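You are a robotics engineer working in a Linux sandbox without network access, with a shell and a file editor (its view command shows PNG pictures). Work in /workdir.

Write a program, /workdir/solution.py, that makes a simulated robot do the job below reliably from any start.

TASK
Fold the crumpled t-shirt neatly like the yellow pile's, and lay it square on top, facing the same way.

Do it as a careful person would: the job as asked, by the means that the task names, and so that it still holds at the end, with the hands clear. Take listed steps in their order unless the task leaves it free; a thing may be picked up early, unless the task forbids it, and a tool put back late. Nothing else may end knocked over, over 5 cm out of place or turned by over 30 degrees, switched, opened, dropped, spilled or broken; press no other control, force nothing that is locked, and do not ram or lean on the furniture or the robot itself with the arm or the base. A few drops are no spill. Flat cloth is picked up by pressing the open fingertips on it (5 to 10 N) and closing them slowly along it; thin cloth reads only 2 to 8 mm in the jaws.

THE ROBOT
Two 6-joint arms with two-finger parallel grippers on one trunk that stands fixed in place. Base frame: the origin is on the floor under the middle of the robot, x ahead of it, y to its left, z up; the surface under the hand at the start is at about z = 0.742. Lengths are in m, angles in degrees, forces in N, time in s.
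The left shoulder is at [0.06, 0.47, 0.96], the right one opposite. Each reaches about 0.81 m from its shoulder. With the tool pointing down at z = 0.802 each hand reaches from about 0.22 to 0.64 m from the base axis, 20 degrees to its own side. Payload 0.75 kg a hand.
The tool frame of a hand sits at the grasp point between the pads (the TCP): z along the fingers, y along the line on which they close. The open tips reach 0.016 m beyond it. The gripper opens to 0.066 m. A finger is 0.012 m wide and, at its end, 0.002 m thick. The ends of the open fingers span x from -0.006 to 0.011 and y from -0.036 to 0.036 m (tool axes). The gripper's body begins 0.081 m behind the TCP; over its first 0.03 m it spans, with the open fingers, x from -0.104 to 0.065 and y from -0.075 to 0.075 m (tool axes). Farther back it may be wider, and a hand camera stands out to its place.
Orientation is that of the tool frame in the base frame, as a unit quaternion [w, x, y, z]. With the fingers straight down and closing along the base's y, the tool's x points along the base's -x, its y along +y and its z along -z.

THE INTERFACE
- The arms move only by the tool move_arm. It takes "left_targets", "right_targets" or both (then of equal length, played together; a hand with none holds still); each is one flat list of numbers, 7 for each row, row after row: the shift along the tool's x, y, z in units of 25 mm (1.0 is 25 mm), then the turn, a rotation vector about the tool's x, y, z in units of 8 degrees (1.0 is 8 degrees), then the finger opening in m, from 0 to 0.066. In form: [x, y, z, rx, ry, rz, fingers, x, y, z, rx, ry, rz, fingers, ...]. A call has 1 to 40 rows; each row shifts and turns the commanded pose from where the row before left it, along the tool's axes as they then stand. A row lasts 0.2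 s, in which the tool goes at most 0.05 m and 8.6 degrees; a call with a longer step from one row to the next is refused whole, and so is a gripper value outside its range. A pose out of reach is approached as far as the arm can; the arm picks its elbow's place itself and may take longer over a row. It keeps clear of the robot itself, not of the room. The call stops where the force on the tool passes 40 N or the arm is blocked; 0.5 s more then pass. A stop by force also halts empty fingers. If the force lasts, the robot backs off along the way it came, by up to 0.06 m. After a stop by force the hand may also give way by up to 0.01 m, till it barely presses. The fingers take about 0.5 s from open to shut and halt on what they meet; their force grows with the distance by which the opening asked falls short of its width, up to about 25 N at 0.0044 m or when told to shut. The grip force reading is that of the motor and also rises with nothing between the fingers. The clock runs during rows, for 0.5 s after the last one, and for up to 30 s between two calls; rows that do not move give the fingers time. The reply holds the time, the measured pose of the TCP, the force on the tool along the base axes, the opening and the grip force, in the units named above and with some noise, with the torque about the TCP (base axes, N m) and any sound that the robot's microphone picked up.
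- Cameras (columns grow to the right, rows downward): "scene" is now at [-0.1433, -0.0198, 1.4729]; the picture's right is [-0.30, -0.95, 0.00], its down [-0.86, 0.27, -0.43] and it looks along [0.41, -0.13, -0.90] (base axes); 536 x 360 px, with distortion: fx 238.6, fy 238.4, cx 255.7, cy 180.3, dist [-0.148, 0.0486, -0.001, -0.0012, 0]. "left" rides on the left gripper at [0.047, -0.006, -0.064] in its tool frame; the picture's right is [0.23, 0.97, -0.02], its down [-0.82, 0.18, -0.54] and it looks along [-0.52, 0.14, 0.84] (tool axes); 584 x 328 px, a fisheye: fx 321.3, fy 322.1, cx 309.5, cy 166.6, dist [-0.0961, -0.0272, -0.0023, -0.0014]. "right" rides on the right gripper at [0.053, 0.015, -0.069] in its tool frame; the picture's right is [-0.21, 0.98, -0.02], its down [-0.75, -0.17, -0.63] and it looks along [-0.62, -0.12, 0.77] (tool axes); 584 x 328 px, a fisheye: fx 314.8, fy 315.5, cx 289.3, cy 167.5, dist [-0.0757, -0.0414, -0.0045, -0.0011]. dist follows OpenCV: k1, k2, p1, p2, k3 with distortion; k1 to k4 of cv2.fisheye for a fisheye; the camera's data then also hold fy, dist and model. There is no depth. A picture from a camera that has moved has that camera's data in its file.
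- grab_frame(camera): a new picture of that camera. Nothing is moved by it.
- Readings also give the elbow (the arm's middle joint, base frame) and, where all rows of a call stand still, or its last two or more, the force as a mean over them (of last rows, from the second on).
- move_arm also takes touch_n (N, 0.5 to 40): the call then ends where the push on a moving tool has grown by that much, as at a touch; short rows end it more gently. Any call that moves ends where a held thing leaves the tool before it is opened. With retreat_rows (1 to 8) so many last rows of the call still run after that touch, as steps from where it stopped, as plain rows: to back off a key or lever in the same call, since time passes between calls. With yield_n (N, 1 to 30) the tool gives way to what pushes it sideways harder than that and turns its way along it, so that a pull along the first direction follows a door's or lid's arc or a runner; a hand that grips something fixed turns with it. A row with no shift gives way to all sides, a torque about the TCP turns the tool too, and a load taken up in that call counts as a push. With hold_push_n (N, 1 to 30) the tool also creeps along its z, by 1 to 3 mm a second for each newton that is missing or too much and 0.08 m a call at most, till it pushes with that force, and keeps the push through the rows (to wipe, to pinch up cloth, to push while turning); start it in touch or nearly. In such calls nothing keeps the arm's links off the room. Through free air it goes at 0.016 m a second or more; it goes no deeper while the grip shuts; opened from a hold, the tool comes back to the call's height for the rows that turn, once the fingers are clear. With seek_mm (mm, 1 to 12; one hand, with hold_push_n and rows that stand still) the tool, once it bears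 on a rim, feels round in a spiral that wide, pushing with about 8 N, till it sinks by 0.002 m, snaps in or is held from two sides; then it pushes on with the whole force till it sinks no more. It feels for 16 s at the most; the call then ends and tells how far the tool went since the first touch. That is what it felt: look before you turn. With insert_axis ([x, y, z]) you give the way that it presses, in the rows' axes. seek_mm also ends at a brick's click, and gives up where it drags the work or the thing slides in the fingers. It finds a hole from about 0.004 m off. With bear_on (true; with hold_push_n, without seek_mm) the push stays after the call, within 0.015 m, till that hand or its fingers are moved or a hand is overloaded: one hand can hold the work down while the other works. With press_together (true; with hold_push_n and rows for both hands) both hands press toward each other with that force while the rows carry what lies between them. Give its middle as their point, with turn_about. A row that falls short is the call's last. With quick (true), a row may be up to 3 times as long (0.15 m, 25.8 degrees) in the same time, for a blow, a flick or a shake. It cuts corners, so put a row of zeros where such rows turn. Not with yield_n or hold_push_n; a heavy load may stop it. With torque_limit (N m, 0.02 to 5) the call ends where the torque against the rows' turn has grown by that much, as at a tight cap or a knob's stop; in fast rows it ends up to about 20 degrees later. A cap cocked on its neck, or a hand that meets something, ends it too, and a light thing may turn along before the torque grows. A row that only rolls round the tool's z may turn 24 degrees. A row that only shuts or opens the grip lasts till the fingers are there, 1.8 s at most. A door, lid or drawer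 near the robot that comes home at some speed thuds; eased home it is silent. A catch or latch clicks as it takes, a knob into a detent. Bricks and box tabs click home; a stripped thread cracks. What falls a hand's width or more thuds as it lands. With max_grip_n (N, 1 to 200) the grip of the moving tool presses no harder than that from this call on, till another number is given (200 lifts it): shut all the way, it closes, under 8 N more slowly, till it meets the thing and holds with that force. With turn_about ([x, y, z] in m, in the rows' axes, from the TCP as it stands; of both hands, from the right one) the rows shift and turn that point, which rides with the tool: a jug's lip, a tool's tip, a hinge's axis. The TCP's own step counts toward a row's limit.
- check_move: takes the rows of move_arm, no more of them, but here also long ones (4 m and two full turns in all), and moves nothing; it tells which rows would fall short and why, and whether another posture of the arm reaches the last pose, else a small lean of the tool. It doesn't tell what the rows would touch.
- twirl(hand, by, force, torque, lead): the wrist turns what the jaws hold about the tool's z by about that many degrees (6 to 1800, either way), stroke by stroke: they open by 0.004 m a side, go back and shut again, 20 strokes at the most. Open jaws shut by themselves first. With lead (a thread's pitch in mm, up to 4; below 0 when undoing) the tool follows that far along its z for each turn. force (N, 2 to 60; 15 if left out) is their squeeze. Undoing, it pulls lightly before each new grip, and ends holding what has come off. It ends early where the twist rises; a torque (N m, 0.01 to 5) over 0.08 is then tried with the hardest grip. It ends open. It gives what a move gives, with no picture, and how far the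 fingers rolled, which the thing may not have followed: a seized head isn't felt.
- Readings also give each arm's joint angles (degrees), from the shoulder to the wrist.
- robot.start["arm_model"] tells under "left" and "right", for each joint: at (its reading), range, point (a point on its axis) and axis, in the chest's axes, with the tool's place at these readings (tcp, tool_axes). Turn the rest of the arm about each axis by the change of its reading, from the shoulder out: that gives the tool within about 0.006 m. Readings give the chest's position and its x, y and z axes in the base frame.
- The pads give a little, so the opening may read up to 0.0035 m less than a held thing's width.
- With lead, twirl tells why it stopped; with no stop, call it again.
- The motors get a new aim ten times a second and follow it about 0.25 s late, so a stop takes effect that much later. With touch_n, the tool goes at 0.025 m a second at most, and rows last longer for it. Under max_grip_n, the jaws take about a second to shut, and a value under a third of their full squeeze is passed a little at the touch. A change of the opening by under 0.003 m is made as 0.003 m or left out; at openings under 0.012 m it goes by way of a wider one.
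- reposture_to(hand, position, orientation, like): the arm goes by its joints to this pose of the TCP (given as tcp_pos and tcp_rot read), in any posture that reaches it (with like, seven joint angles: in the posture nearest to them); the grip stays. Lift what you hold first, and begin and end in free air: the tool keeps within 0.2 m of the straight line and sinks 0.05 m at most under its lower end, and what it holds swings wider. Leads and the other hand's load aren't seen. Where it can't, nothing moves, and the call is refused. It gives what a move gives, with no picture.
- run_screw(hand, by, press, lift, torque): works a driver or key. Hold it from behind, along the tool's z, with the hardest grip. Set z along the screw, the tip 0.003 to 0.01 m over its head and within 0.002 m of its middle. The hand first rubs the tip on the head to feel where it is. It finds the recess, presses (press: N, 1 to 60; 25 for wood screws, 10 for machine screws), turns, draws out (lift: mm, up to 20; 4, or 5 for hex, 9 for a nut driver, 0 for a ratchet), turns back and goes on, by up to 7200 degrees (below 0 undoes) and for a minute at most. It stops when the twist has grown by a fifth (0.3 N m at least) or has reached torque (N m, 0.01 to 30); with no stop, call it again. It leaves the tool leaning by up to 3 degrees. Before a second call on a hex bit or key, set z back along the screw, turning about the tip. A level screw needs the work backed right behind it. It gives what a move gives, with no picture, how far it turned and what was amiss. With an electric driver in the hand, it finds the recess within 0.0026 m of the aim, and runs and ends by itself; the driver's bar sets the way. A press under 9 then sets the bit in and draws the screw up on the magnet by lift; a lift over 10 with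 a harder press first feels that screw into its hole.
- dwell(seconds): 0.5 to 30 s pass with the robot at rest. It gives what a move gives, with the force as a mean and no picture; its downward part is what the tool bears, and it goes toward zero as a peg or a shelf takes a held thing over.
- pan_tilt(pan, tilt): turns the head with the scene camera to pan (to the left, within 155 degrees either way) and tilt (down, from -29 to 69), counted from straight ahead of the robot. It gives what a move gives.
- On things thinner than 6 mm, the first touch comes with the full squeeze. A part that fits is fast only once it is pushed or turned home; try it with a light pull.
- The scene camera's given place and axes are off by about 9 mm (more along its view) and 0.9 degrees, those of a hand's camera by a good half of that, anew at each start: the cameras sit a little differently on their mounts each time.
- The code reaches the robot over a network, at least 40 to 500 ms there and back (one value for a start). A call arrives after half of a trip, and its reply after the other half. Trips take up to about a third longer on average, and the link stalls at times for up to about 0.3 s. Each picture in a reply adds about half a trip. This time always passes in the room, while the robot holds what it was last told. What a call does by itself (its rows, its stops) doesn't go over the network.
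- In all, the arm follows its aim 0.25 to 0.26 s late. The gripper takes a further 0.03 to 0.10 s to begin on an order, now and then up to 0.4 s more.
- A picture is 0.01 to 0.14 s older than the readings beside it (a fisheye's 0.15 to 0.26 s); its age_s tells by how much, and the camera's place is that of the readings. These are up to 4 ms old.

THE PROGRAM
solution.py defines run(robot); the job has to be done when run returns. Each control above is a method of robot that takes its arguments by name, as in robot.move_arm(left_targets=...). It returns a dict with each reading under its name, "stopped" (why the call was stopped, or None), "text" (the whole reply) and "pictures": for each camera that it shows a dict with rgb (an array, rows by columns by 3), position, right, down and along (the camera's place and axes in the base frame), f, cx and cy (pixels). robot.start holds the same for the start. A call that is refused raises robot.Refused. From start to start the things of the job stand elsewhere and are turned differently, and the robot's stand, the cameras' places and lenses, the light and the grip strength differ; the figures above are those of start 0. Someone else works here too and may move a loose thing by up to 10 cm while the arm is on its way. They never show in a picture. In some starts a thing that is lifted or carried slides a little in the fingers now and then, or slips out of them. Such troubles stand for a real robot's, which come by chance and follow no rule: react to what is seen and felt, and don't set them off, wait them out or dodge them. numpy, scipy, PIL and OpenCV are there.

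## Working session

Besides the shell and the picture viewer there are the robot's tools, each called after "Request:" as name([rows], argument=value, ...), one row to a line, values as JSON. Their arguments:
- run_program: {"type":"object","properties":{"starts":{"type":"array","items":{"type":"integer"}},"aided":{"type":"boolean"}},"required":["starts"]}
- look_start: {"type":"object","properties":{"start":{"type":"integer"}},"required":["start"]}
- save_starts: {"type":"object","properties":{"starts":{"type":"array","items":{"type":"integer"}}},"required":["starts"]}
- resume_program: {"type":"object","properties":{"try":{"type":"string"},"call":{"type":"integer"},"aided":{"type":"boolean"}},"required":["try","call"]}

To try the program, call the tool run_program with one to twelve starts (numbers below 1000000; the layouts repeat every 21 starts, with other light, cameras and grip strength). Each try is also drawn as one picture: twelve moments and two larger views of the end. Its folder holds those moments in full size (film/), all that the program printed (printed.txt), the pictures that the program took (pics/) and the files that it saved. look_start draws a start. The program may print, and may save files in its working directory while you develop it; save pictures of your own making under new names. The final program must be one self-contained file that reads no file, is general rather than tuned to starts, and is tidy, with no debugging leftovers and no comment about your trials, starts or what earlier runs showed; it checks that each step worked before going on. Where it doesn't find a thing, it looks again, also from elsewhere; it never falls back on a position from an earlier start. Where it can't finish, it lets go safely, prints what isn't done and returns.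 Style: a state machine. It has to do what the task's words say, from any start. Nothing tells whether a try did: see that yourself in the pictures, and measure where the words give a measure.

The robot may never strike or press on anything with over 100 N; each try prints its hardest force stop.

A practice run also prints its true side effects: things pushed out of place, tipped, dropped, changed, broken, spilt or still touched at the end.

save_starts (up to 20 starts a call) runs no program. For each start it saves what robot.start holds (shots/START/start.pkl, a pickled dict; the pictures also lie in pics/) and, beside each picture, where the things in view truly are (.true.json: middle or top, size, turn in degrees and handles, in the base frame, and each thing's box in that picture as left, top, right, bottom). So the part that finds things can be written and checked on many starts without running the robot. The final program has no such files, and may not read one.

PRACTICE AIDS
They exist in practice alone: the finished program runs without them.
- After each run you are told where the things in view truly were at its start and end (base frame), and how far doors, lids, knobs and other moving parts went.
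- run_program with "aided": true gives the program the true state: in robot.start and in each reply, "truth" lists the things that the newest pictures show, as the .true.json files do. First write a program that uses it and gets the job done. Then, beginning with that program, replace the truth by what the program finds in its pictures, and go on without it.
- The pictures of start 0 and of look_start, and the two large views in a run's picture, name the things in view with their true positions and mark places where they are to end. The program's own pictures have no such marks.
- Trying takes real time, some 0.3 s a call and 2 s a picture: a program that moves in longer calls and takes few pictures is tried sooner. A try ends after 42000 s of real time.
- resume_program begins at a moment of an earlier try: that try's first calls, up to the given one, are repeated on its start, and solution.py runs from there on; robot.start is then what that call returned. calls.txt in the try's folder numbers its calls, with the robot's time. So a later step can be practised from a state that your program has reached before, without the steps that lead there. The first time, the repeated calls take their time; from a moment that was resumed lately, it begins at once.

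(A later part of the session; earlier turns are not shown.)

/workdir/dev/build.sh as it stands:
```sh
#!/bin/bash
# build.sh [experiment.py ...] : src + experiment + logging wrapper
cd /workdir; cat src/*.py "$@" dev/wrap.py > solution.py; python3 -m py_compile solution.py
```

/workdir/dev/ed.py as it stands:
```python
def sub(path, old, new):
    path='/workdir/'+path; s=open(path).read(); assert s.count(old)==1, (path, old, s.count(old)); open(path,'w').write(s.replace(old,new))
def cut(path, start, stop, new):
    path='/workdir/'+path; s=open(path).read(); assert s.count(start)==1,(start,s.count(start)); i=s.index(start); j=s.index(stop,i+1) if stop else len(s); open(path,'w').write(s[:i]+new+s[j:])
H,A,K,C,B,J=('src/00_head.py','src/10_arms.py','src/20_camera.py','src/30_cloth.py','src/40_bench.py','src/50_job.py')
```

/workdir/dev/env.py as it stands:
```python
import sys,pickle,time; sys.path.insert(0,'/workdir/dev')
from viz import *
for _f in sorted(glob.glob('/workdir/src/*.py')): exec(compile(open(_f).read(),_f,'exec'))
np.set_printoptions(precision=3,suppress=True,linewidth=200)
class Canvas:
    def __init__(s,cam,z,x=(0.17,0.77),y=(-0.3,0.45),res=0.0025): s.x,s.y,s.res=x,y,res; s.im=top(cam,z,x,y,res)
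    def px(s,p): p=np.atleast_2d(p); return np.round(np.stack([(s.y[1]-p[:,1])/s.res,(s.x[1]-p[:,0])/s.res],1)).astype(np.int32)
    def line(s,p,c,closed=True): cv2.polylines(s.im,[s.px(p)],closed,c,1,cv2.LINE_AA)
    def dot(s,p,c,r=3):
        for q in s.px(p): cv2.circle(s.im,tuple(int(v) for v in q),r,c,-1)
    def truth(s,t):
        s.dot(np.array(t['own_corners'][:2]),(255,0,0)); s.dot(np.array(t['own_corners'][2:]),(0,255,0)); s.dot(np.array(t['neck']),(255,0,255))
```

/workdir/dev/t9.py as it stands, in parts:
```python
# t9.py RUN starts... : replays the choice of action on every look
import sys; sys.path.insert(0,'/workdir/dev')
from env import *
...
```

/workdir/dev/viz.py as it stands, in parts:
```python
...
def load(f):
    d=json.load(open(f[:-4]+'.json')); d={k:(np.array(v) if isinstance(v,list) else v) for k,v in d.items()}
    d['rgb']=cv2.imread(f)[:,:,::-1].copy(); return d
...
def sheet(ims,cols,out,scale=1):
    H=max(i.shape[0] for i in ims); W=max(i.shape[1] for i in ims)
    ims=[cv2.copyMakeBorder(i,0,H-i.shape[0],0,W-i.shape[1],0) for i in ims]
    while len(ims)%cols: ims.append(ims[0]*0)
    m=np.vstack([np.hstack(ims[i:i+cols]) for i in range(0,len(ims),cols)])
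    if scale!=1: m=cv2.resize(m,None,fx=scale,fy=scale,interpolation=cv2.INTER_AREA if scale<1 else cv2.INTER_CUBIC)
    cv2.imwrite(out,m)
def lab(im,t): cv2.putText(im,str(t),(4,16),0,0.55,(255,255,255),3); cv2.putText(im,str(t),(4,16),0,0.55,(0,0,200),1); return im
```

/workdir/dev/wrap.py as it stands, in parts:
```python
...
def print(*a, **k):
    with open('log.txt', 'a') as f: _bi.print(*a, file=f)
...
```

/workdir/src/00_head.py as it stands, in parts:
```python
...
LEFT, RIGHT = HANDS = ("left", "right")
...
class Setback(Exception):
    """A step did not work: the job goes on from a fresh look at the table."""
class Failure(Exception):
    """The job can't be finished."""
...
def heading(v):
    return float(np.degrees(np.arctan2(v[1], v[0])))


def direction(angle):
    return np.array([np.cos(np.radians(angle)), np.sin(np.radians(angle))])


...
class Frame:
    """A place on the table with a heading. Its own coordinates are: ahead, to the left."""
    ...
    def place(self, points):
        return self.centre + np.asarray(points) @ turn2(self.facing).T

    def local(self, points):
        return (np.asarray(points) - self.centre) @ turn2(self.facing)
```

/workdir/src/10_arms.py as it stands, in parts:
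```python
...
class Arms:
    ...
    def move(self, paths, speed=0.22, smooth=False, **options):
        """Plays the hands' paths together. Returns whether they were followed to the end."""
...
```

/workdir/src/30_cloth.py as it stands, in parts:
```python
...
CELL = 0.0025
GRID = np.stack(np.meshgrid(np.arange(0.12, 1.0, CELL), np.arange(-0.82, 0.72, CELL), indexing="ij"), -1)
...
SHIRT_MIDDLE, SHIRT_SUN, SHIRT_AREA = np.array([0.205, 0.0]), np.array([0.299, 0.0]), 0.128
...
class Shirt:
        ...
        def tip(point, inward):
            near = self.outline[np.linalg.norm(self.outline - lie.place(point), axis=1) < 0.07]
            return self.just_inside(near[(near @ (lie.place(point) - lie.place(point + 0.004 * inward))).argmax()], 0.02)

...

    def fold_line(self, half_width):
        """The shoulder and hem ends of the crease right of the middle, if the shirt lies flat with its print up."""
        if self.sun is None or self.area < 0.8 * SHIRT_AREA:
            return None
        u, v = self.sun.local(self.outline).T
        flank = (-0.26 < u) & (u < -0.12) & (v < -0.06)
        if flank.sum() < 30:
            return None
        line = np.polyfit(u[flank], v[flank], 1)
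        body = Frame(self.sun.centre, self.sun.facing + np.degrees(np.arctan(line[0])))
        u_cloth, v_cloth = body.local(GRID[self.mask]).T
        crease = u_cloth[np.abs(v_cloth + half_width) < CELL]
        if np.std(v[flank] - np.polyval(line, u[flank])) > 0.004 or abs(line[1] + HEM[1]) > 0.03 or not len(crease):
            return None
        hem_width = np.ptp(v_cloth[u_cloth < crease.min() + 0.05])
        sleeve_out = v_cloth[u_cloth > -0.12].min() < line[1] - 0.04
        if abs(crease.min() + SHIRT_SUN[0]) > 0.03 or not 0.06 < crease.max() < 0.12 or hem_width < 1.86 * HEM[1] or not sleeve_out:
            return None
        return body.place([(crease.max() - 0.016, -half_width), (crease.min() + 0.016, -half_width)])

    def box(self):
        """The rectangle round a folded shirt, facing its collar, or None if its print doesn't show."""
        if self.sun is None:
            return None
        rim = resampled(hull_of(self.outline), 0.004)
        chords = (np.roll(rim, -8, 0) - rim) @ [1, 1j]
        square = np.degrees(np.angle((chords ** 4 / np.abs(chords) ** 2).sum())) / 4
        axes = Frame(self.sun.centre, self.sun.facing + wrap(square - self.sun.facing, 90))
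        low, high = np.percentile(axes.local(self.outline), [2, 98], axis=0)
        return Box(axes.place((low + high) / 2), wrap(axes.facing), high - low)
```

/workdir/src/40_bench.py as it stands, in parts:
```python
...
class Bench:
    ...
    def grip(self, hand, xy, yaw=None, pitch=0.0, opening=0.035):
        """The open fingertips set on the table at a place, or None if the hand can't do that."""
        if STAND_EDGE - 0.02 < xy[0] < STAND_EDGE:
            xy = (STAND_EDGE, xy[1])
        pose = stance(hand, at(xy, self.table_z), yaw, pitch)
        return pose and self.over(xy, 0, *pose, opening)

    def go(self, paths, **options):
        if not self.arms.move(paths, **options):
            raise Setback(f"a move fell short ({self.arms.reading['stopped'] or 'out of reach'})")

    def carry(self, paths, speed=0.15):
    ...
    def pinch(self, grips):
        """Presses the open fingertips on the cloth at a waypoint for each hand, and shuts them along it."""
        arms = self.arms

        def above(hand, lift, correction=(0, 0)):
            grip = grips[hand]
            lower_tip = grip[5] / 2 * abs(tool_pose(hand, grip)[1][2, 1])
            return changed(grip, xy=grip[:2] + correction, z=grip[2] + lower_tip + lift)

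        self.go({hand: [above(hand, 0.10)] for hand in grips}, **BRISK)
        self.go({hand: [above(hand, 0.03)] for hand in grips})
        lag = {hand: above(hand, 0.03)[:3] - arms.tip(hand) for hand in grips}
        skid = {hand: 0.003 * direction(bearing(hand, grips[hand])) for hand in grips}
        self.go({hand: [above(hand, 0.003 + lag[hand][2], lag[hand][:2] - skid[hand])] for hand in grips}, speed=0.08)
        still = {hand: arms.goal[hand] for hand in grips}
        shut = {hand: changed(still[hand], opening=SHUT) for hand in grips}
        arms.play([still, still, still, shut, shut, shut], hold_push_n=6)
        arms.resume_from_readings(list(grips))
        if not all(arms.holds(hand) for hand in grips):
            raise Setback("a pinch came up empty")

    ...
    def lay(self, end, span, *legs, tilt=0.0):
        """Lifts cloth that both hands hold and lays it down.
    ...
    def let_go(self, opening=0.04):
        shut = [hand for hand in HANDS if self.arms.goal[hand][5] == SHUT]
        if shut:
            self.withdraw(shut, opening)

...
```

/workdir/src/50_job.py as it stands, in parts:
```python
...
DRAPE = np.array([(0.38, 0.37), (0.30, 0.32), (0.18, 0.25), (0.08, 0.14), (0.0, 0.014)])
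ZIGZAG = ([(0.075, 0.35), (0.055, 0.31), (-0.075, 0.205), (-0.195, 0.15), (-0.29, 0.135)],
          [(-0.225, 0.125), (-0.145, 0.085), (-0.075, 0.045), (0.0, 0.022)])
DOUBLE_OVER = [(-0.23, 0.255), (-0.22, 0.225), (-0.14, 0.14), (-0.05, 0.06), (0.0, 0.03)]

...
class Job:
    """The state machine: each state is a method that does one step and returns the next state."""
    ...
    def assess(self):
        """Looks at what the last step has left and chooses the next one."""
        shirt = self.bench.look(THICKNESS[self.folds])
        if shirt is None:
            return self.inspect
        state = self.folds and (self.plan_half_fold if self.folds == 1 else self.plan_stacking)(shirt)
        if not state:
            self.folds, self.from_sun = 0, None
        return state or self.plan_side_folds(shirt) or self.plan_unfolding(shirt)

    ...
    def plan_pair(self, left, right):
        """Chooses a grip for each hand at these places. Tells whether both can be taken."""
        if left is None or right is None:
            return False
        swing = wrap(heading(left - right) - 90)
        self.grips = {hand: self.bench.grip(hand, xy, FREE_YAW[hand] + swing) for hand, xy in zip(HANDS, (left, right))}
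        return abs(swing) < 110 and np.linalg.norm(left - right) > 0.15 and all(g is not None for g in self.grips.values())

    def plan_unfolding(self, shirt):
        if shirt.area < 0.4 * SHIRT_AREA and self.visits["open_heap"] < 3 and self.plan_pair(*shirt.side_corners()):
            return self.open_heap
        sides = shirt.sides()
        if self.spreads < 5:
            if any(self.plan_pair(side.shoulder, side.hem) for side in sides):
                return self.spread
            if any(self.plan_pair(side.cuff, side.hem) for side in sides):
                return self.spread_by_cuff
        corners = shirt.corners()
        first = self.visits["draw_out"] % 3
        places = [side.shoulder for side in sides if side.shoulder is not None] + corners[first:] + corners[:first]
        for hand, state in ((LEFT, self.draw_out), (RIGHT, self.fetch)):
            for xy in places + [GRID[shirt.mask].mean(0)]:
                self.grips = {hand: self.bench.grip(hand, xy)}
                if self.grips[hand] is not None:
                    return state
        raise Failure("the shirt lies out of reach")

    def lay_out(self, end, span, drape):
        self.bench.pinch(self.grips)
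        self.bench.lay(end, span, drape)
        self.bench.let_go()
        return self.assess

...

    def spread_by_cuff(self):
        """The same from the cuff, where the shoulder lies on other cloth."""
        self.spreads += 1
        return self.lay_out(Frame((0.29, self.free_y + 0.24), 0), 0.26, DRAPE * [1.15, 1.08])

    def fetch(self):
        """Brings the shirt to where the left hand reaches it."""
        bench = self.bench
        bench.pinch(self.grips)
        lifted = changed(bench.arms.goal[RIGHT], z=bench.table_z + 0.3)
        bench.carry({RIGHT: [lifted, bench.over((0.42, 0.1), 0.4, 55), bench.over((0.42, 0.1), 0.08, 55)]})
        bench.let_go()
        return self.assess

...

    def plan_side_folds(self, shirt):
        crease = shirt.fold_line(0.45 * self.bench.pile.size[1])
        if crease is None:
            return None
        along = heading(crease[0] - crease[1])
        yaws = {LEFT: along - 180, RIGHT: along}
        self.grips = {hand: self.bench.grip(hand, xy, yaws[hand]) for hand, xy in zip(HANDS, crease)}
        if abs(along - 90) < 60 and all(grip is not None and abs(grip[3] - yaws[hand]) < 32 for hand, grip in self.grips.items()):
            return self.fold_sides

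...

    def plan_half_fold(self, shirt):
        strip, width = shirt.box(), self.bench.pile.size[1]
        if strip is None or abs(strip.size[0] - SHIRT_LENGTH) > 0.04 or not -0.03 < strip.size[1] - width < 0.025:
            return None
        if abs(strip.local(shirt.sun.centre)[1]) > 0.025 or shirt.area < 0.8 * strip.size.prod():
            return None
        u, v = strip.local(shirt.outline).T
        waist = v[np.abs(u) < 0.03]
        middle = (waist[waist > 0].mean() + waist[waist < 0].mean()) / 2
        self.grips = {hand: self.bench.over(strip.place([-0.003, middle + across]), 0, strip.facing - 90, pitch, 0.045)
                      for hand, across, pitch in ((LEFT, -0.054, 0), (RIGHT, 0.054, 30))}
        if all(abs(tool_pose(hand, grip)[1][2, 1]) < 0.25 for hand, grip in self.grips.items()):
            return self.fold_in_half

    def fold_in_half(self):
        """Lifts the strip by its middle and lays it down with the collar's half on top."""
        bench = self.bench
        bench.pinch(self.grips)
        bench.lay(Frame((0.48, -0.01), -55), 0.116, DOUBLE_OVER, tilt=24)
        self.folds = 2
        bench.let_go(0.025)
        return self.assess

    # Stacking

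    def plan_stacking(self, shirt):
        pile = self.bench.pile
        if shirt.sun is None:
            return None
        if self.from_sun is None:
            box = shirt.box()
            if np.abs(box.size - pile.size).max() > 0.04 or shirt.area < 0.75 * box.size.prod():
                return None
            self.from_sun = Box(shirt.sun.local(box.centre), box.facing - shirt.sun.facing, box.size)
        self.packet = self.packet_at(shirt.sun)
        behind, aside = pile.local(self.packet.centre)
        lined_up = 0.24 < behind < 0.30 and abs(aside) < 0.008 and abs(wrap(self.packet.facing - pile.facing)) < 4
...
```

```bash
cd /workdir && cat > /tmp/e.py <<'EOF'
import sys; sys.path.insert(0,'/workdir/dev')
from ed import *
cut(C,"    def fold_line(","    def box(",'''    def waist(self):
        """The left and right ends of the crease that halves the shirt, if it lies flat with its print up."""
        if self.sun is None or self.area < 0.85 * SHIRT_AREA:
            return None
        u, v = self.sun.local(self.outline).T
        flanks = [(-0.26 < u) & (u < -0.13) & (side * v > 0.06) for side in (1, -1)]
        if min(flank.sum() for flank in flanks) < 30:
            return None
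        left, right = (np.polyfit(u[flank], v[flank], 1) for flank in flanks)
        middle = (left + right) / 2
        waist = Frame(self.sun.place([-0.105, np.polyval(middle, -0.105)]), self.sun.facing + np.degrees(np.arctan(middle[0])))
        half_width = np.polyval(left - right, -0.13) / 2 * direction(waist.facing - self.sun.facing)[0]
        return waist.place([(0, half_width - 0.016), (0, 0.016 - half_width)])

    def fold_line(self, half_width):
        """The shoulder and waist ends of the crease right of the middle, if the shirt lies halved with its print up."""
        if self.sun is None:
            return None
        u, v = self.sun.local(self.outline).T
        waist = (u < -0.07) & (np.abs(v) < 0.11)
        if waist.sum() < 30:
            return None
        body = Frame(self.sun.centre, self.sun.facing - np.degrees(np.arctan(np.polyfit(v[waist], u[waist], 1)[0])))
        u_cloth, v_cloth = body.local(GRID[self.mask]).T
        crease = u_cloth[np.abs(v_cloth + half_width) < CELL]
        return body.place([(crease.max() - 0.024, -half_width), (crease.min() + 0.018, -half_width)])

''')
sub(B,'''        if not self.arms.move(paths, **options):
            raise Setback(f"a move fell short ({self.arms.reading['stopped'] or 'out of reach'})")
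''','''        arms = self.arms
        if not arms.move(paths, **options):
            if arms.reading["stopped"] or any(np.linalg.norm(arms.tip(h) - path[-1][:3]) > 0.08 for h, path in paths.items()):
                raise Setback(f"a move fell short ({arms.reading['stopped'] or 'out of reach'})")
''')
sub(J,'''            if any(self.plan_pair(side.shoulder, side.hem) for side in sides):
                return self.spread
            if any(self.plan_pair(side.cuff, side.hem) for side in sides):
                return self.spread_by_cuff
''','''            hems = sorted((side.hem for side in sides if side.hem is not None), key=lambda hem: -hem[1])
            if len(hems) == 2 and self.plan_pair(*hems):
                return self.spread_by_hem
            if any(self.plan_pair(side.shoulder, side.hem) for side in sides):
                return self.spread
''')
cut(J,"    def spread_by_cuff(","    def fetch(",'''    def spread_by_hem(self):
        """Hangs the shirt from both ends of its hem and lays it out flat, with the collar ahead."""
        self.spreads += 1
        return self.lay_out(Frame((0.265, self.free_y + 0.235), 0), 0.265, DRAPE * HEM_DRAPE)

''')
cut(J,"    def plan_side_folds(","    # Stacking",'''    def plan_half_fold(self, shirt):
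        waist = shirt.waist()
        if waist is None:
            return None
        facing = heading(waist[0] - waist[1]) - 90
        yaws = {LEFT: facing - 90, RIGHT: facing + 90}
        self.grips = {hand: self.bench.grip(hand, xy, yaws[hand]) for hand, xy in zip(HANDS, waist)}
        if abs(facing) < 50 and all(grip is not None and abs(grip[3] - yaws[hand]) < 32 for hand, grip in self.grips.items()):
            return self.fold_in_half

    def fold_in_half(self):
        """Lifts the shirt by its waist and lays it down with the collar's half on top."""
        span = np.linalg.norm(self.grips[LEFT][:2] - self.grips[RIGHT][:2]) + 0.008
        self.folds = 1
        return self.lay_out(Frame((0.31, self.free_y + 0.215), 20), span, DOUBLE_OVER)

    def plan_side_folds(self, shirt):
        crease = shirt.fold_line(FOLD_AT * self.bench.pile.size[1])
        if crease is None:
            return None
        along = heading(crease[0] - crease[1])
        self.grips = {hand: self.bench.grip(hand, xy, along, pitch) for hand, xy, pitch in zip(HANDS, crease, (0, 14))}
        if abs(along - 30) < 45 and all(grip is not None and abs(grip[3] - along) < 32 for grip in self.grips.values()):
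            return self.fold_sides

    def fold_sides(self):
        """Lifts the shirt by one crease, so that this side falls behind it, and lays it down over the other side."""
        bench = self.bench
        span = np.linalg.norm(self.grips[LEFT][:2] - self.grips[RIGHT][:2]) + 0.006
        bench.pinch(self.grips)
        bench.lay(Frame((0.46, -0.02), -55), span, *ZIGZAG)
        self.folds = 2
        bench.let_go(0.03)
        return self.assess

''')
sub(J,"(self.plan_half_fold if self.folds == 1","(self.plan_side_folds if self.folds == 1")
sub(J,"return state or self.plan_side_folds(shirt)","return state or self.plan_half_fold(shirt)")
sub(J,"DOUBLE_OVER = [(-0.23, 0.255), (-0.22, 0.225), (-0.14, 0.14), (-0.05, 0.06), (0.0, 0.03)]","DOUBLE_OVER = [(0.23, 0.265), (0.22, 0.225), (0.14, 0.14), (0.05, 0.06), (0.0, 0.022)]\nHEM_DRAPE, FOLD_AT = [1.05, 1.1], 0.48")
EOF
python3 /tmp/e.py && cat > dev/x1.py <<'EOF'
LIMITS = dict(draw_out=0, spread=0, spread_by_hem=2, fold_sides=1, fold_in_half=2, recover=2, line_up=0)
EOF
dev/build.sh dev/x1.py && python3 dev/t9.py 030_{0,1,2,3,4,5,7,8,11,12,13,19}:3 && python3 dev/mock.py 030_4:1 030_4:3 | grep -v "^  *$" | cut -c1-150 | tail -50 | head -24
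```

```text
       l goal [  0.629   0.226   0.768 -56.845  14.   ] err [ 0. -0.  0.] F [0.6, -0.5, -0.3] w 0.035 0.1 J [41, 10, 0, 89, 0, 82, 41]
       r goal [ 0.529 -0.022  0.768 23.155 22.   ] err [ 0. -0.  0.] F [0.5, -0.8, -0.3] w 0.035 0.0 J [51, 13, 0, 81, 0, 87, 51]
  #19 t=27.8 w=2 rows=2  ['']
       l goal [  0.626   0.227   0.741 -56.845  14.   ] err [ 0. -0.  0.] F [0.6, -0.5, -0.3] w 0.035 0.1 J [41, 10, 0, 89, 0, 82, 41]
       r goal [ 0.527 -0.024  0.741 23.155 22.   ] err [ 0. -0.  0.] F [0.5, -0.8, -0.3] w 0.035 0.0 J [51, 13, 0, 81, 0, 87, 51]
  #20 t=29.6 w=2 rows=6 {'hold_push_n': 6} ['']
       l goal [  0.626   0.227   0.741 -56.845  14.   ] err [ 0. -0.  0.] F [0.6, -0.5, -0.3] w 0.004 0.1 J [41, 10, 0, 89, 0, 82, 41]
       r goal [ 0.527 -0.024  0.741 23.155 22.   ] err [ 0. -0.  0.] F [0.5, -0.8, -0.3] w 0.004 0.0 J [51, 13, 0, 81, 0, 87, 51]
  #21 t=32.6 w=2 rows=12  ['']
       l goal [  0.664   0.199   1.145 -35.373   0.   ] err [0. 0. 0.] F [0.6, -0.5, -0.3] w 0.004 0.1 J [41, 10, 0, 89, 0, 82, 41]
       r goal [ 0.664 -0.066  1.145 44.627  0.   ] err [ 0. -0.  0.] F [0.5, -0.8, -0.3] w 0.004 0.0 J [51, 13, 0, 81, 0, 87, 51]
  #22 t=37.2 w=2 rows=20  ['']
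       l goal [  0.265   0.199   0.753 -35.373   0.   ] err [0. 0. 0.] F [0.6, -0.5, -0.3] w 0.004 0.1 J [41, 10, 0, 89, 0, 82, 41]
       r goal [ 0.265 -0.066  0.753 44.627  0.   ] err [ 0. -0.  0.] F [0.5, -0.8, -0.3] w 0.004 0.0 J [51, 13, 0, 81, 0, 87, 51]
  #23 t=38.4 w=2 rows=3  ['']
       l goal [  0.265   0.199   0.823 -35.373   0.   ] err [0. 0. 0.] F [0.6, -0.5, -0.3] w 0.04 0.1 J [41, 10, 0, 89, 0, 82, 41]
       r goal [ 0.265 -0.066  0.823 44.627  0.   ] err [ 0. -0.  0.] F [0.5, -0.8, -0.3] w 0.04 0.0 J [51, 13, 0, 81, 0, 87, 51]
STATE assess call 23 wall 2
  #24 t=40.8 w=2 rows=9 {'quick': True} ['']
       l goal [0.27 0.52 1.04 0.   0.  ] err [0. 0. 0.] F [0.6, -0.5, -0.3] w 0.04 0.1 J [41, 10, 0, 89, 0, 82, 41]
       r goal [ 0.27 -0.6   1.06  0.    0.  ] err [ 0. -0.  0.] F [0.5, -0.8, -0.3] w 0.04 0.0 J [51, 13, 0, 81, 0, 87, 51]
Traceback (most recent call last):
  File "/workdir/solution.py", line 1180, in run
    try: _run(_Proxy(robot))
```

View /workdir/m1.png

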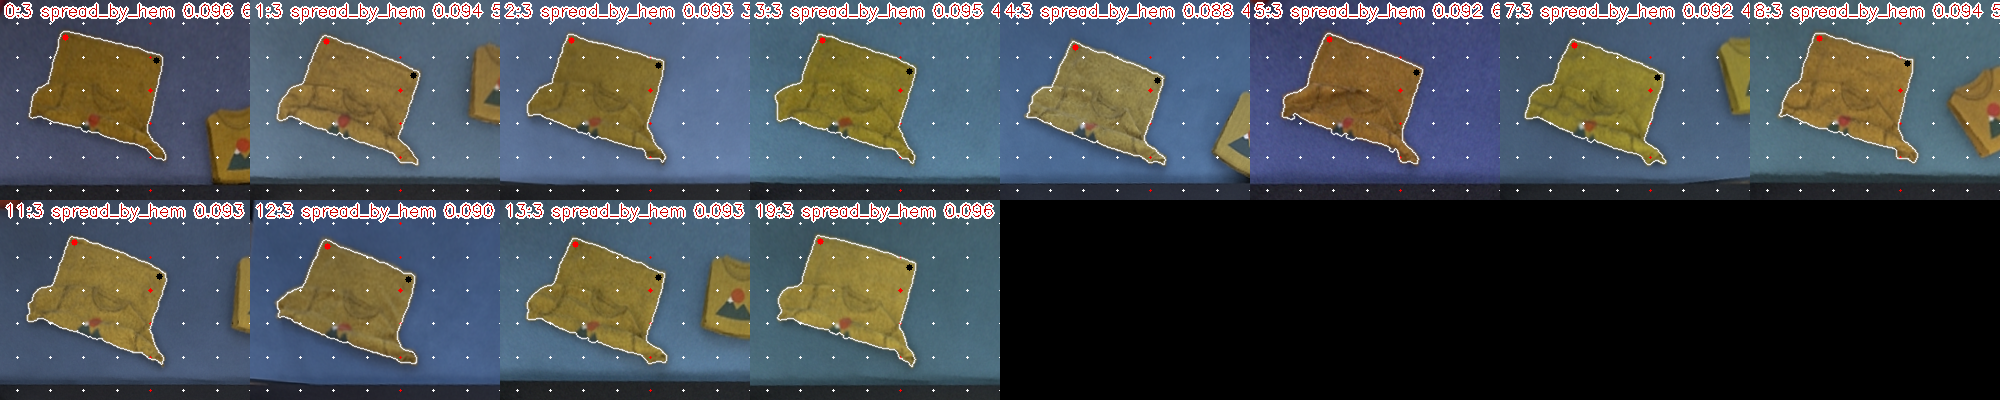

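```bash
cd /workdir && python3 - <<'EOF'
import pickle,glob
m={}
for s in range(20):
    try: m[int(pickle.load(open(f'shots/{s}/start.pkl','rb'))['pictures']['scene']['f']*10+0.5)]=s
    except Exception as e: print(s,e)
open('dev/ids.py','w').write(f"_IDS = {m}\ndef which(robot): return _IDS.get(int(robot.start['pictures']['scene']['f'] * 10 + 0.5), -1)\n")
print(m,len(m))
EOF
cat > dev/x1.py <<'EOF'
LIMITS = dict(draw_out=0, spread=0, spread_by_hem=2, fold_sides=1, fold_in_half=2, recover=2, line_up=0)
_r0 = run
def run(robot):
    global HEM_DRAPE
    if which(robot) in (0, 2, 4, 7, 11, 13):
        HEM_DRAPE = np.array([(0.39, 0.46), (0.385, 0.385), (0.2, 0.265), (0.085, 0.15), (1, 0.014)]) / np.where(DRAPE == 0, 1, DRAPE)
    _r0(robot)
def _stop(self, shirt):
    shirt.box(); raise Failure('stop')
Job.plan_stacking = _stop
EOF
dev/build.sh dev/ids.py dev/x1.py
cat > dev/sum.sh <<'EOF'
#!/bin/bash
# sum.sh RUN : state sequences and messages
cd /workdir; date
for d in $(ls -dv runs/$1_start*); do echo "== ${d##*start}: $(grep -E '^STATE' $d/log.txt | awk '$2!="assess"{printf "%s ",$2}')"; grep -vE '^(STATE|  )' $d/log.txt | grep -v "pile: stop" | cut -c1-200; done
EOF
chmod +x dev/sum.sh
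```

```text
{2386: 0, 2381: 1, 2841: 2, 2405: 3, 2930: 4, 2500: 5, 2892: 6, 2910: 7, 2333: 8, 3140: 9, 2324: 10, 3333: 11, 2319: 12, 2758: 13, 2957: 14, 3066: 15, 2673: 16, 3117: 17, 2559: 18, 2766: 19} 20
```

Request:
run_program(starts=[0,1,2,3,4,5,7,8,11,12,13,19], aided=true)

```text
start 0: the program ran to its end; ended at 119 s after 62 calls; force stops 0; side effects: none; picture: runs/032_start0/film.png
truly, at the start (base frame, m): yellow souvenir t-shirt middle [0.412, 0.068, 0.77], its own corners (two of the hem, then the upper outer ends) [[0.347, 0.073, 0.744], [0.392, -0.007, 0.744], [0.427, -0.027, 0.743], [0.352, 0.14, 0.743]], the middle of its top edge [0.514, 0.068, 0.744], 20% lying open; folded yellow t-shirt middle [0.323, -0.268, 0.773], turned -83.0 degrees; folded yellow t-shirt middle [0.335, -0.26, 0.752], turned -86.0 degrees
truly, at the end (base frame, m): yellow souvenir t-shirt middle [0.408, 0.014, 0.759], its own corners (two of the hem, then the upper outer ends) [[0.502, -0.031, 0.749], [0.377, -0.003, 0.758], [0.401, 0.074, 0.756], [0.495, -0.012, 0.743]], the middle of its top edge [0.494, 0.095, 0.745], 23% lying open; folded yellow t-shirt middle [0.323, -0.268, 0.773], turned -83.0 degrees

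start 1: the program ran to its end; ended at 150 s after 76 calls; force stops 0; side effects: none; picture: runs/032_start1/film.png
truly, at the start (base frame, m): yellow souvenir t-shirt middle [0.494, 0.022, 0.767], its own corners (two of the hem, then the upper outer ends) [[0.432, 0.045, 0.741], [0.454, -0.044, 0.741], [0.482, -0.074, 0.74], [0.456, 0.108, 0.74]], the middle of its top edge [0.592, -0.006, 0.741], 20% lying open; folded yellow t-shirt middle [0.505, -0.301, 0.77], turned -95.0 degrees; folded yellow t-shirt middle [0.515, -0.304, 0.749], turned -98.0 degrees
truly, at the end (base frame, m): yellow souvenir t-shirt middle [0.378, 0.028, 0.755], its own corners (two of the hem, then the upper outer ends) [[0.393, 0.009, 0.745], [0.312, -0.01, 0.75], [0.442, 0.121, 0.746], [0.415, 0.011, 0.74]], the middle of its top edge [0.499, 0.12, 0.741], 31% lying open

start 2: the program ran to its end; ended at 118 s after 61 calls; force stops 0; side effects: gr tee is still touched; picture: runs/032_start2/film.png
truly, at the start (base frame, m): yellow souvenir t-shirt middle [0.459, -0.115, 0.768], its own corners (two of the hem, then the upper outer ends) [[0.394, -0.113, 0.741], [0.443, -0.19, 0.741], [0.479, -0.209, 0.741], [0.396, -0.045, 0.741]], the middle of its top edge [0.561, -0.11, 0.741], 20% lying open; folded yellow t-shirt middle [0.445, -0.505, 0.771], turned -88.0 degrees; folded yellow t-shirt middle [0.458, -0.496, 0.75], turned -90.0 degrees
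truly, at the end (base frame, m): yellow souvenir t-shirt middle [0.447, 0.038, 0.746], its own corners (two of the hem, then the upper outer ends) [[0.299, 0.196, 0.754], [0.298, -0.079, 0.763], [0.516, -0.201, 0.747], [0.558, 0.251, 0.757]], the middle of its top edge [0.63, 0.021, 0.741], 83% lying open; folded yellow t-shirt middle [0.458, -0.496, 0.75], turned -90.0 degrees; folded yellow t-shirt middle [0.445, -0.505, 0.771], turned -88.0 degrees

start 3: the program ran to its end; ended at 111 s after 62 calls; force stops 0; side effects: none; picture: runs/032_start3/film.png
truly, at the start (base frame, m): yellow souvenir t-shirt middle [0.492, -0.047, 0.765], its own corners (two of the hem, then the upper outer ends) [[0.428, -0.035, 0.739], [0.464, -0.119, 0.739], [0.496, -0.144, 0.738], [0.441, 0.031, 0.738]], the middle of its top edge [0.593, -0.059, 0.739], 21% lying open
truly, at the end (base frame, m): yellow souvenir t-shirt middle [0.395, 0.024, 0.755], its own corners (two of the hem, then the upper outer ends) [[0.508, 0.022, 0.739], [0.397, -0.021, 0.747], [0.392, 0.093, 0.748], [0.456, 0.001, 0.738]], the middle of its top edge [0.478, 0.107, 0.739], 22% lying open

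start 4: the program ran to its end; ended at 110 s after 59 calls; force stops 0; side effects: none; picture: runs/032_start4/film.png
truly, at the start (base frame, m): yellow souvenir t-shirt middle [0.408, -0.011, 0.765], its own corners (two of the hem, then the upper outer ends) [[0.357, 0.03, 0.739], [0.35, -0.061, 0.739], [0.367, -0.098, 0.738], [0.4, 0.082, 0.738]], the middle of its top edge [0.493, -0.068, 0.739], 20% lying open; folded yellow t-shirt middle [0.351, -0.306, 0.768], turned -118.0 degrees; folded yellow t-shirt middle [0.359, -0.303, 0.747], turned -121.0 degrees
truly, at the end (base frame, m): yellow souvenir t-shirt middle [0.389, 0.07, 0.745], its own corners (two of the hem, then the upper outer ends) [[0.432, 0.244, 0.739], [0.528, -0.029, 0.738], [0.454, -0.111, 0.738], [0.323, 0.272, 0.738]], the middle of its top edge [0.488, 0.109, 0.744], 52% lying open; folded yellow t-shirt middle [0.351, -0.306, 0.768], turned -118.0 degrees; folded yellow t-shirt middle [0.359, -0.303, 0.747], turned -121.0 degrees

start 5: the program ran to its end; ended at 115 s after 55 calls; force stops 0; side effects: none; picture: runs/032_start5/film.png
truly, at the start (base frame, m): yellow souvenir t-shirt middle [0.392, -0.124, 0.76], its own corners (two of the hem, then the upper outer ends) [[0.342, -0.082, 0.734], [0.333, -0.174, 0.734], [0.35, -0.211, 0.733], [0.385, -0.031, 0.733]], the middle of its top edge [0.476, -0.182, 0.734], 21% lying open; folded yellow t-shirt middle [0.386, -0.427, 0.763], turned -93.0 degrees; folded yellow t-shirt middle [0.396, -0.427, 0.742], turned -96.0 degrees
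truly, at the end (base frame, m): yellow souvenir t-shirt middle [0.39, 0.075, 0.741], its own corners (two of the hem, then the upper outer ends) [[0.409, 0.245, 0.734], [0.499, -0.034, 0.743], [0.443, -0.07, 0.738], [0.321, 0.255, 0.744]], the middle of its top edge [0.485, 0.107, 0.738], 49% lying open; folded yellow t-shirt middle [0.386, -0.427, 0.763], turned -93.0 degrees; folded yellow t-shirt middle [0.396, -0.427, 0.742], turned -96.0 degrees

start 7: the program ran to its end; ended at 94 s after 57 calls; force stops 0; side effects: none; picture: runs/032_start7/film.png
truly, at the start (base frame, m): yellow souvenir t-shirt middle [0.469, 0.124, 0.776], its own corners (two of the hem, then the upper outer ends) [[0.408, 0.147, 0.749], [0.429, 0.057, 0.749], [0.457, 0.028, 0.749], [0.432, 0.209, 0.749]], the middle of its top edge [0.567, 0.095, 0.749], 20% lying open
truly, at the end (base frame, m): yellow souvenir t-shirt middle [0.436, 0.052, 0.754], its own corners (two of the hem, then the upper outer ends) [[0.305, 0.215, 0.767], [0.274, -0.074, 0.756], [0.486, -0.167, 0.755], [0.553, 0.272, 0.76]], the middle of its top edge [0.62, 0.026, 0.749], 83% lying open

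start 8: the program ran to its end; ended at 113 s after 60 calls; force stops 0; side effects: none; picture: runs/032_start8/film.png
truly, at the start (base frame, m): yellow souvenir t-shirt middle [0.403, 0.071, 0.76], its own corners (two of the hem, then the upper outer ends) [[0.339, 0.062, 0.734], [0.4, -0.006, 0.734], [0.439, -0.019, 0.733], [0.33, 0.129, 0.733]], the middle of its top edge [0.503, 0.092, 0.734], 20% lying open; folded yellow t-shirt middle [0.424, -0.266, 0.763], turned -56.0 degrees; folded yellow t-shirt middle [0.429, -0.261, 0.742], turned -59.0 degrees
truly, at the end (base frame, m): yellow souvenir t-shirt middle [0.441, 0.041, 0.742], its own corners (two of the hem, then the upper outer ends) [[0.305, -0.04, 0.734], [0.373, -0.12, 0.741], [0.507, 0.155, 0.741], [0.577, 0.029, 0.733]], the middle of its top edge [0.571, 0.172, 0.734], 40% lying open

start 11: the program ran to its end; ended at 126 s after 62 calls; force stops 0; side effects: none; picture: runs/032_start11/film.png
truly, at the start (base frame, m): yellow souvenir t-shirt middle [0.437, -0.104, 0.776], its own corners (two of the hem, then the upper outer ends) [[0.372, -0.097, 0.75], [0.414, -0.178, 0.75], [0.449, -0.2, 0.749], [0.38, -0.03, 0.749]], the middle of its top edge [0.538, -0.108, 0.75], 21% lying open; folded yellow t-shirt middle [0.47, -0.344, 0.779], turned -95.0 degrees; folded yellow t-shirt middle [0.48, -0.346, 0.758], turned -98.0 degrees
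truly, at the end (base frame, m): yellow souvenir t-shirt middle [0.399, 0.033, 0.761], its own corners (two of the hem, then the upper outer ends) [[0.518, 0.073, 0.75], [0.514, 0.087, 0.753], [0.362, 0.06, 0.77], [0.419, -0.028, 0.749]], the middle of its top edge [0.464, 0.111, 0.759], 26% lying open; folded yellow t-shirt middle [0.47, -0.344, 0.779], turned -95.0 degrees

start 12: the program ran to its end; ended at 104 s after 55 calls; force stops 0; side effects: none; picture: runs/032_start12/film.png
truly, at the start (base frame, m): yellow souvenir t-shirt middle [0.426, -0.182, 0.767], its own corners (two of the hem, then the upper outer ends) [[0.369, -0.15, 0.741], [0.377, -0.242, 0.741], [0.4, -0.275, 0.74], [0.402, -0.092, 0.74]], the middle of its top edge [0.518, -0.225, 0.741], 20% lying open; folded yellow t-shirt middle [0.4, -0.508, 0.771], turned -92.0 degrees; folded yellow t-shirt middle [0.412, -0.503, 0.749], turned -94.0 degrees
truly, at the end (base frame, m): yellow souvenir t-shirt middle [0.392, 0.07, 0.749], its own corners (two of the hem, then the upper outer ends) [[0.431, 0.247, 0.741], [0.513, -0.026, 0.741], [0.444, -0.076, 0.74], [0.349, 0.232, 0.74]], the middle of its top edge [0.495, 0.097, 0.747], 49% lying open; folded yellow t-shirt middle [0.4, -0.508, 0.771], turned -92.0 degrees; folded yellow t-shirt middle [0.412, -0.503, 0.749], turned -94.0 degrees

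start 13: the program ran to its end; ended at 114 s after 62 calls; force stops 0; side effects: none; picture: runs/032_start13/film.png
truly, at the start (base frame, m): yellow souvenir t-shirt middle [0.305, 0.049, 0.759], its own corners (two of the hem, then the upper outer ends) [[0.244, 0.071, 0.733], [0.266, -0.018, 0.733], [0.295, -0.047, 0.733], [0.267, 0.134, 0.733]], the middle of its top edge [0.404, 0.022, 0.733], 20% lying open; folded yellow t-shirt middle [0.463, -0.258, 0.763], turned -100.0 degrees; folded yellow t-shirt middle [0.473, -0.259, 0.741], turned -102.0 degrees
truly, at the end (base frame, m): yellow souvenir t-shirt middle [0.389, 0.007, 0.747], its own corners (two of the hem, then the upper outer ends) [[0.478, -0.081, 0.742], [0.278, -0.09, 0.76], [0.412, 0.094, 0.748], [0.467, -0.04, 0.733]], the middle of its top edge [0.491, 0.109, 0.734], 30% lying open

start 19: the program ran to its end; ended at 93 s after 55 calls; force stops 0; side effects: none; picture: runs/032_start19/film.png
truly, at the start (base frame, m): yellow souvenir t-shirt middle [0.427, -0.122, 0.771], its own corners (two of the hem, then the upper outer ends) [[0.37, -0.088, 0.745], [0.376, -0.18, 0.745], [0.398, -0.214, 0.744], [0.405, -0.031, 0.744]], the middle of its top edge [0.518, -0.167, 0.745], 21% lying open; folded yellow t-shirt middle [0.304, -0.479, 0.774], turned -103.0 degrees; folded yellow t-shirt middle [0.314, -0.483, 0.753], turned -106.0 degrees
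truly, at the end (base frame, m): yellow souvenir t-shirt middle [0.394, 0.073, 0.75], its own corners (two of the hem, then the upper outer ends) [[0.434, 0.242, 0.745], [0.535, -0.043, 0.753], [0.469, -0.058, 0.776], [0.386, 0.23, 0.765]], the middle of its top edge [0.495, 0.103, 0.754], 47% lying open; folded yellow t-shirt middle [0.304, -0.479, 0.774], turned -103.0 degrees; folded yellow t-shirt middle [0.314, -0.483, 0.753], turned -106.0 degrees
```

```bash
cd /workdir && dev/sum.sh 032; cat > dev/grid.py <<'EOF'
# grid.py RUN skip : one column per start, one row per look after the first `skip`
import sys; sys.path.insert(0,'/workdir/dev')
from env import *
import re
run,skip=sys.argv[1],int(sys.argv[2]); res=float(os.environ.get('RES',0.002)); X=eval(os.environ.get('X','(0.2,0.74)')); Y=eval(os.environ.get('Y','(-0.2,0.4)'))
ds=sorted(glob.glob(f'runs/{run}_start*'),key=lambda d:int(d.split('start')[1]))
if sys.argv[3:]: ds=[f'runs/{run}_start{s}' for s in sys.argv[3:]]
cols=[]
for d in ds:
    ev=pickle.load(open(d+'/ev.pkl','rb')); ims=[]; cv=None
    for i,e in enumerate(ev):
        if e['kind']=='pic':
            cv=Canvas(e['cam'],e['zt']+float(os.environ.get('DZ',0.012)),x=X,y=Y,res=res); cv.im=np.clip(cv.im*(230/np.percentile(cv.im,99)),0,255).astype(np.uint8)
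            lab(cv.im,f'{d.split("start")[1]}:{i}#{e["n"]}'); ims.append(cv.im)
        if e['kind']=='pinch' and cv is not None:
            for h,g in e['grips'].items(): cv.dot(g[0],(0,0,255) if h=='left' else (0,0,0),2)
    cols.append(ims[skip:][:int(os.environ.get('N',99))])
n=max(map(len,cols)); C=int(os.environ.get('COLS',6)); blank=[c for c in cols if c][0][0]*0; out=[]
for k in range(0,len(cols),C):
    part=cols[k:k+C]+[[]]*(C-len(cols[k:k+C]))
    for r in range(max(map(len,part))): out+=[c[r] if r<len(c) else blank for c in part]
sheet(out,C,'m1.png')
EOF
python3 dev/grid.py 032 3
```

```text
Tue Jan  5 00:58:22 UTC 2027
== 0: survey open_heap spread_by_hem fold_in_half fold_sides 
BOX [0.415 0.023] 39.3 [0.222 0.173] sun [0.027 0.008] fill 0.827
== 1: survey open_heap spread_by_hem recover spread_by_hem fold_in_half recover fold_in_half fold_sides 
spread_by_hem: a pinch came up empty
fold_in_half: a pinch came up empty
BOX [0.399 0.028] 43.5 [0.27  0.186] sun [ 0.019 -0.008] fill 0.844
== 2: survey open_heap spread_by_hem recover spread_by_hem fold_in_half recover fold_in_half recover 
spread_by_hem: a pinch came up empty
fold_in_half: a pinch came up empty
fold_in_half: a pinch came up empty
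The shirt is not folded on the pile: dev limit recover.
== 3: survey open_heap spread_by_hem fold_in_half fold_sides 
BOX [0.403 0.032] 38.4 [0.224 0.153] sun [0.021 0.003] fill 0.816
== 4: survey open_heap spread_by_hem fold_in_half fold_sides recover recover fold_sides 
fold_sides: a move fell short (out of reach)
assess: a move fell short (out of reach)
The shirt is not folded on the pile: dev limit fold_sides.
== 5: survey open_heap spread_by_hem fold_in_half fold_sides recover fold_sides 
fold_sides: a move fell short (stopped in row 8 (left hand): the arm was blocked (arm near the other arm); the commanded pose is now the measured one)
The shirt is not folded on the pile: dev limit fold_sides.
== 7: survey open_heap spread_by_hem fold_in_half recover fold_in_half recover fold_in_half 
fold_in_half: a pinch came up empty
fold_in_half: a pinch came up empty
The shirt is not folded on the pile: dev limit fold_in_half.
== 8: survey open_heap spread_by_hem fold_in_half recover fold_sides 
fold_in_half: a pinch came up empty
BOX [0.436 0.035] 37.2 [0.382 0.177] sun [0.097 0.032] fill 0.826
== 11: survey open_heap spread_by_hem fold_in_half fold_sides 
BOX [0.412 0.044] 38.0 [0.239 0.161] sun [-0.02  0.01] fill 0.929
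== 12: survey open_heap spread_by_hem fold_in_half fold_sides recover fold_sides 
fold_sides: a move fell short (stopped in row 8 (left hand): the arm was blocked (arm near the other arm); the commanded pose is now the measured one)
The shirt is not folded on the pile: dev limit fold_sides.
== 13: survey open_heap spread_by_hem fold_in_half fold_sides 
BOX [ 0.4   -0.003] 34.2 [0.281 0.194] sun [0.045 0.038] fill 0.738
== 19: survey open_heap spread_by_hem fold_in_half fold_sides recover fold_sides 
fold_sides: a move fell short (stopped in row 8 (left hand): the arm was blocked (arm near the other arm); the commanded pose is now the measured one)
The shirt is not folded on the pile: dev limit fold_sides.
```

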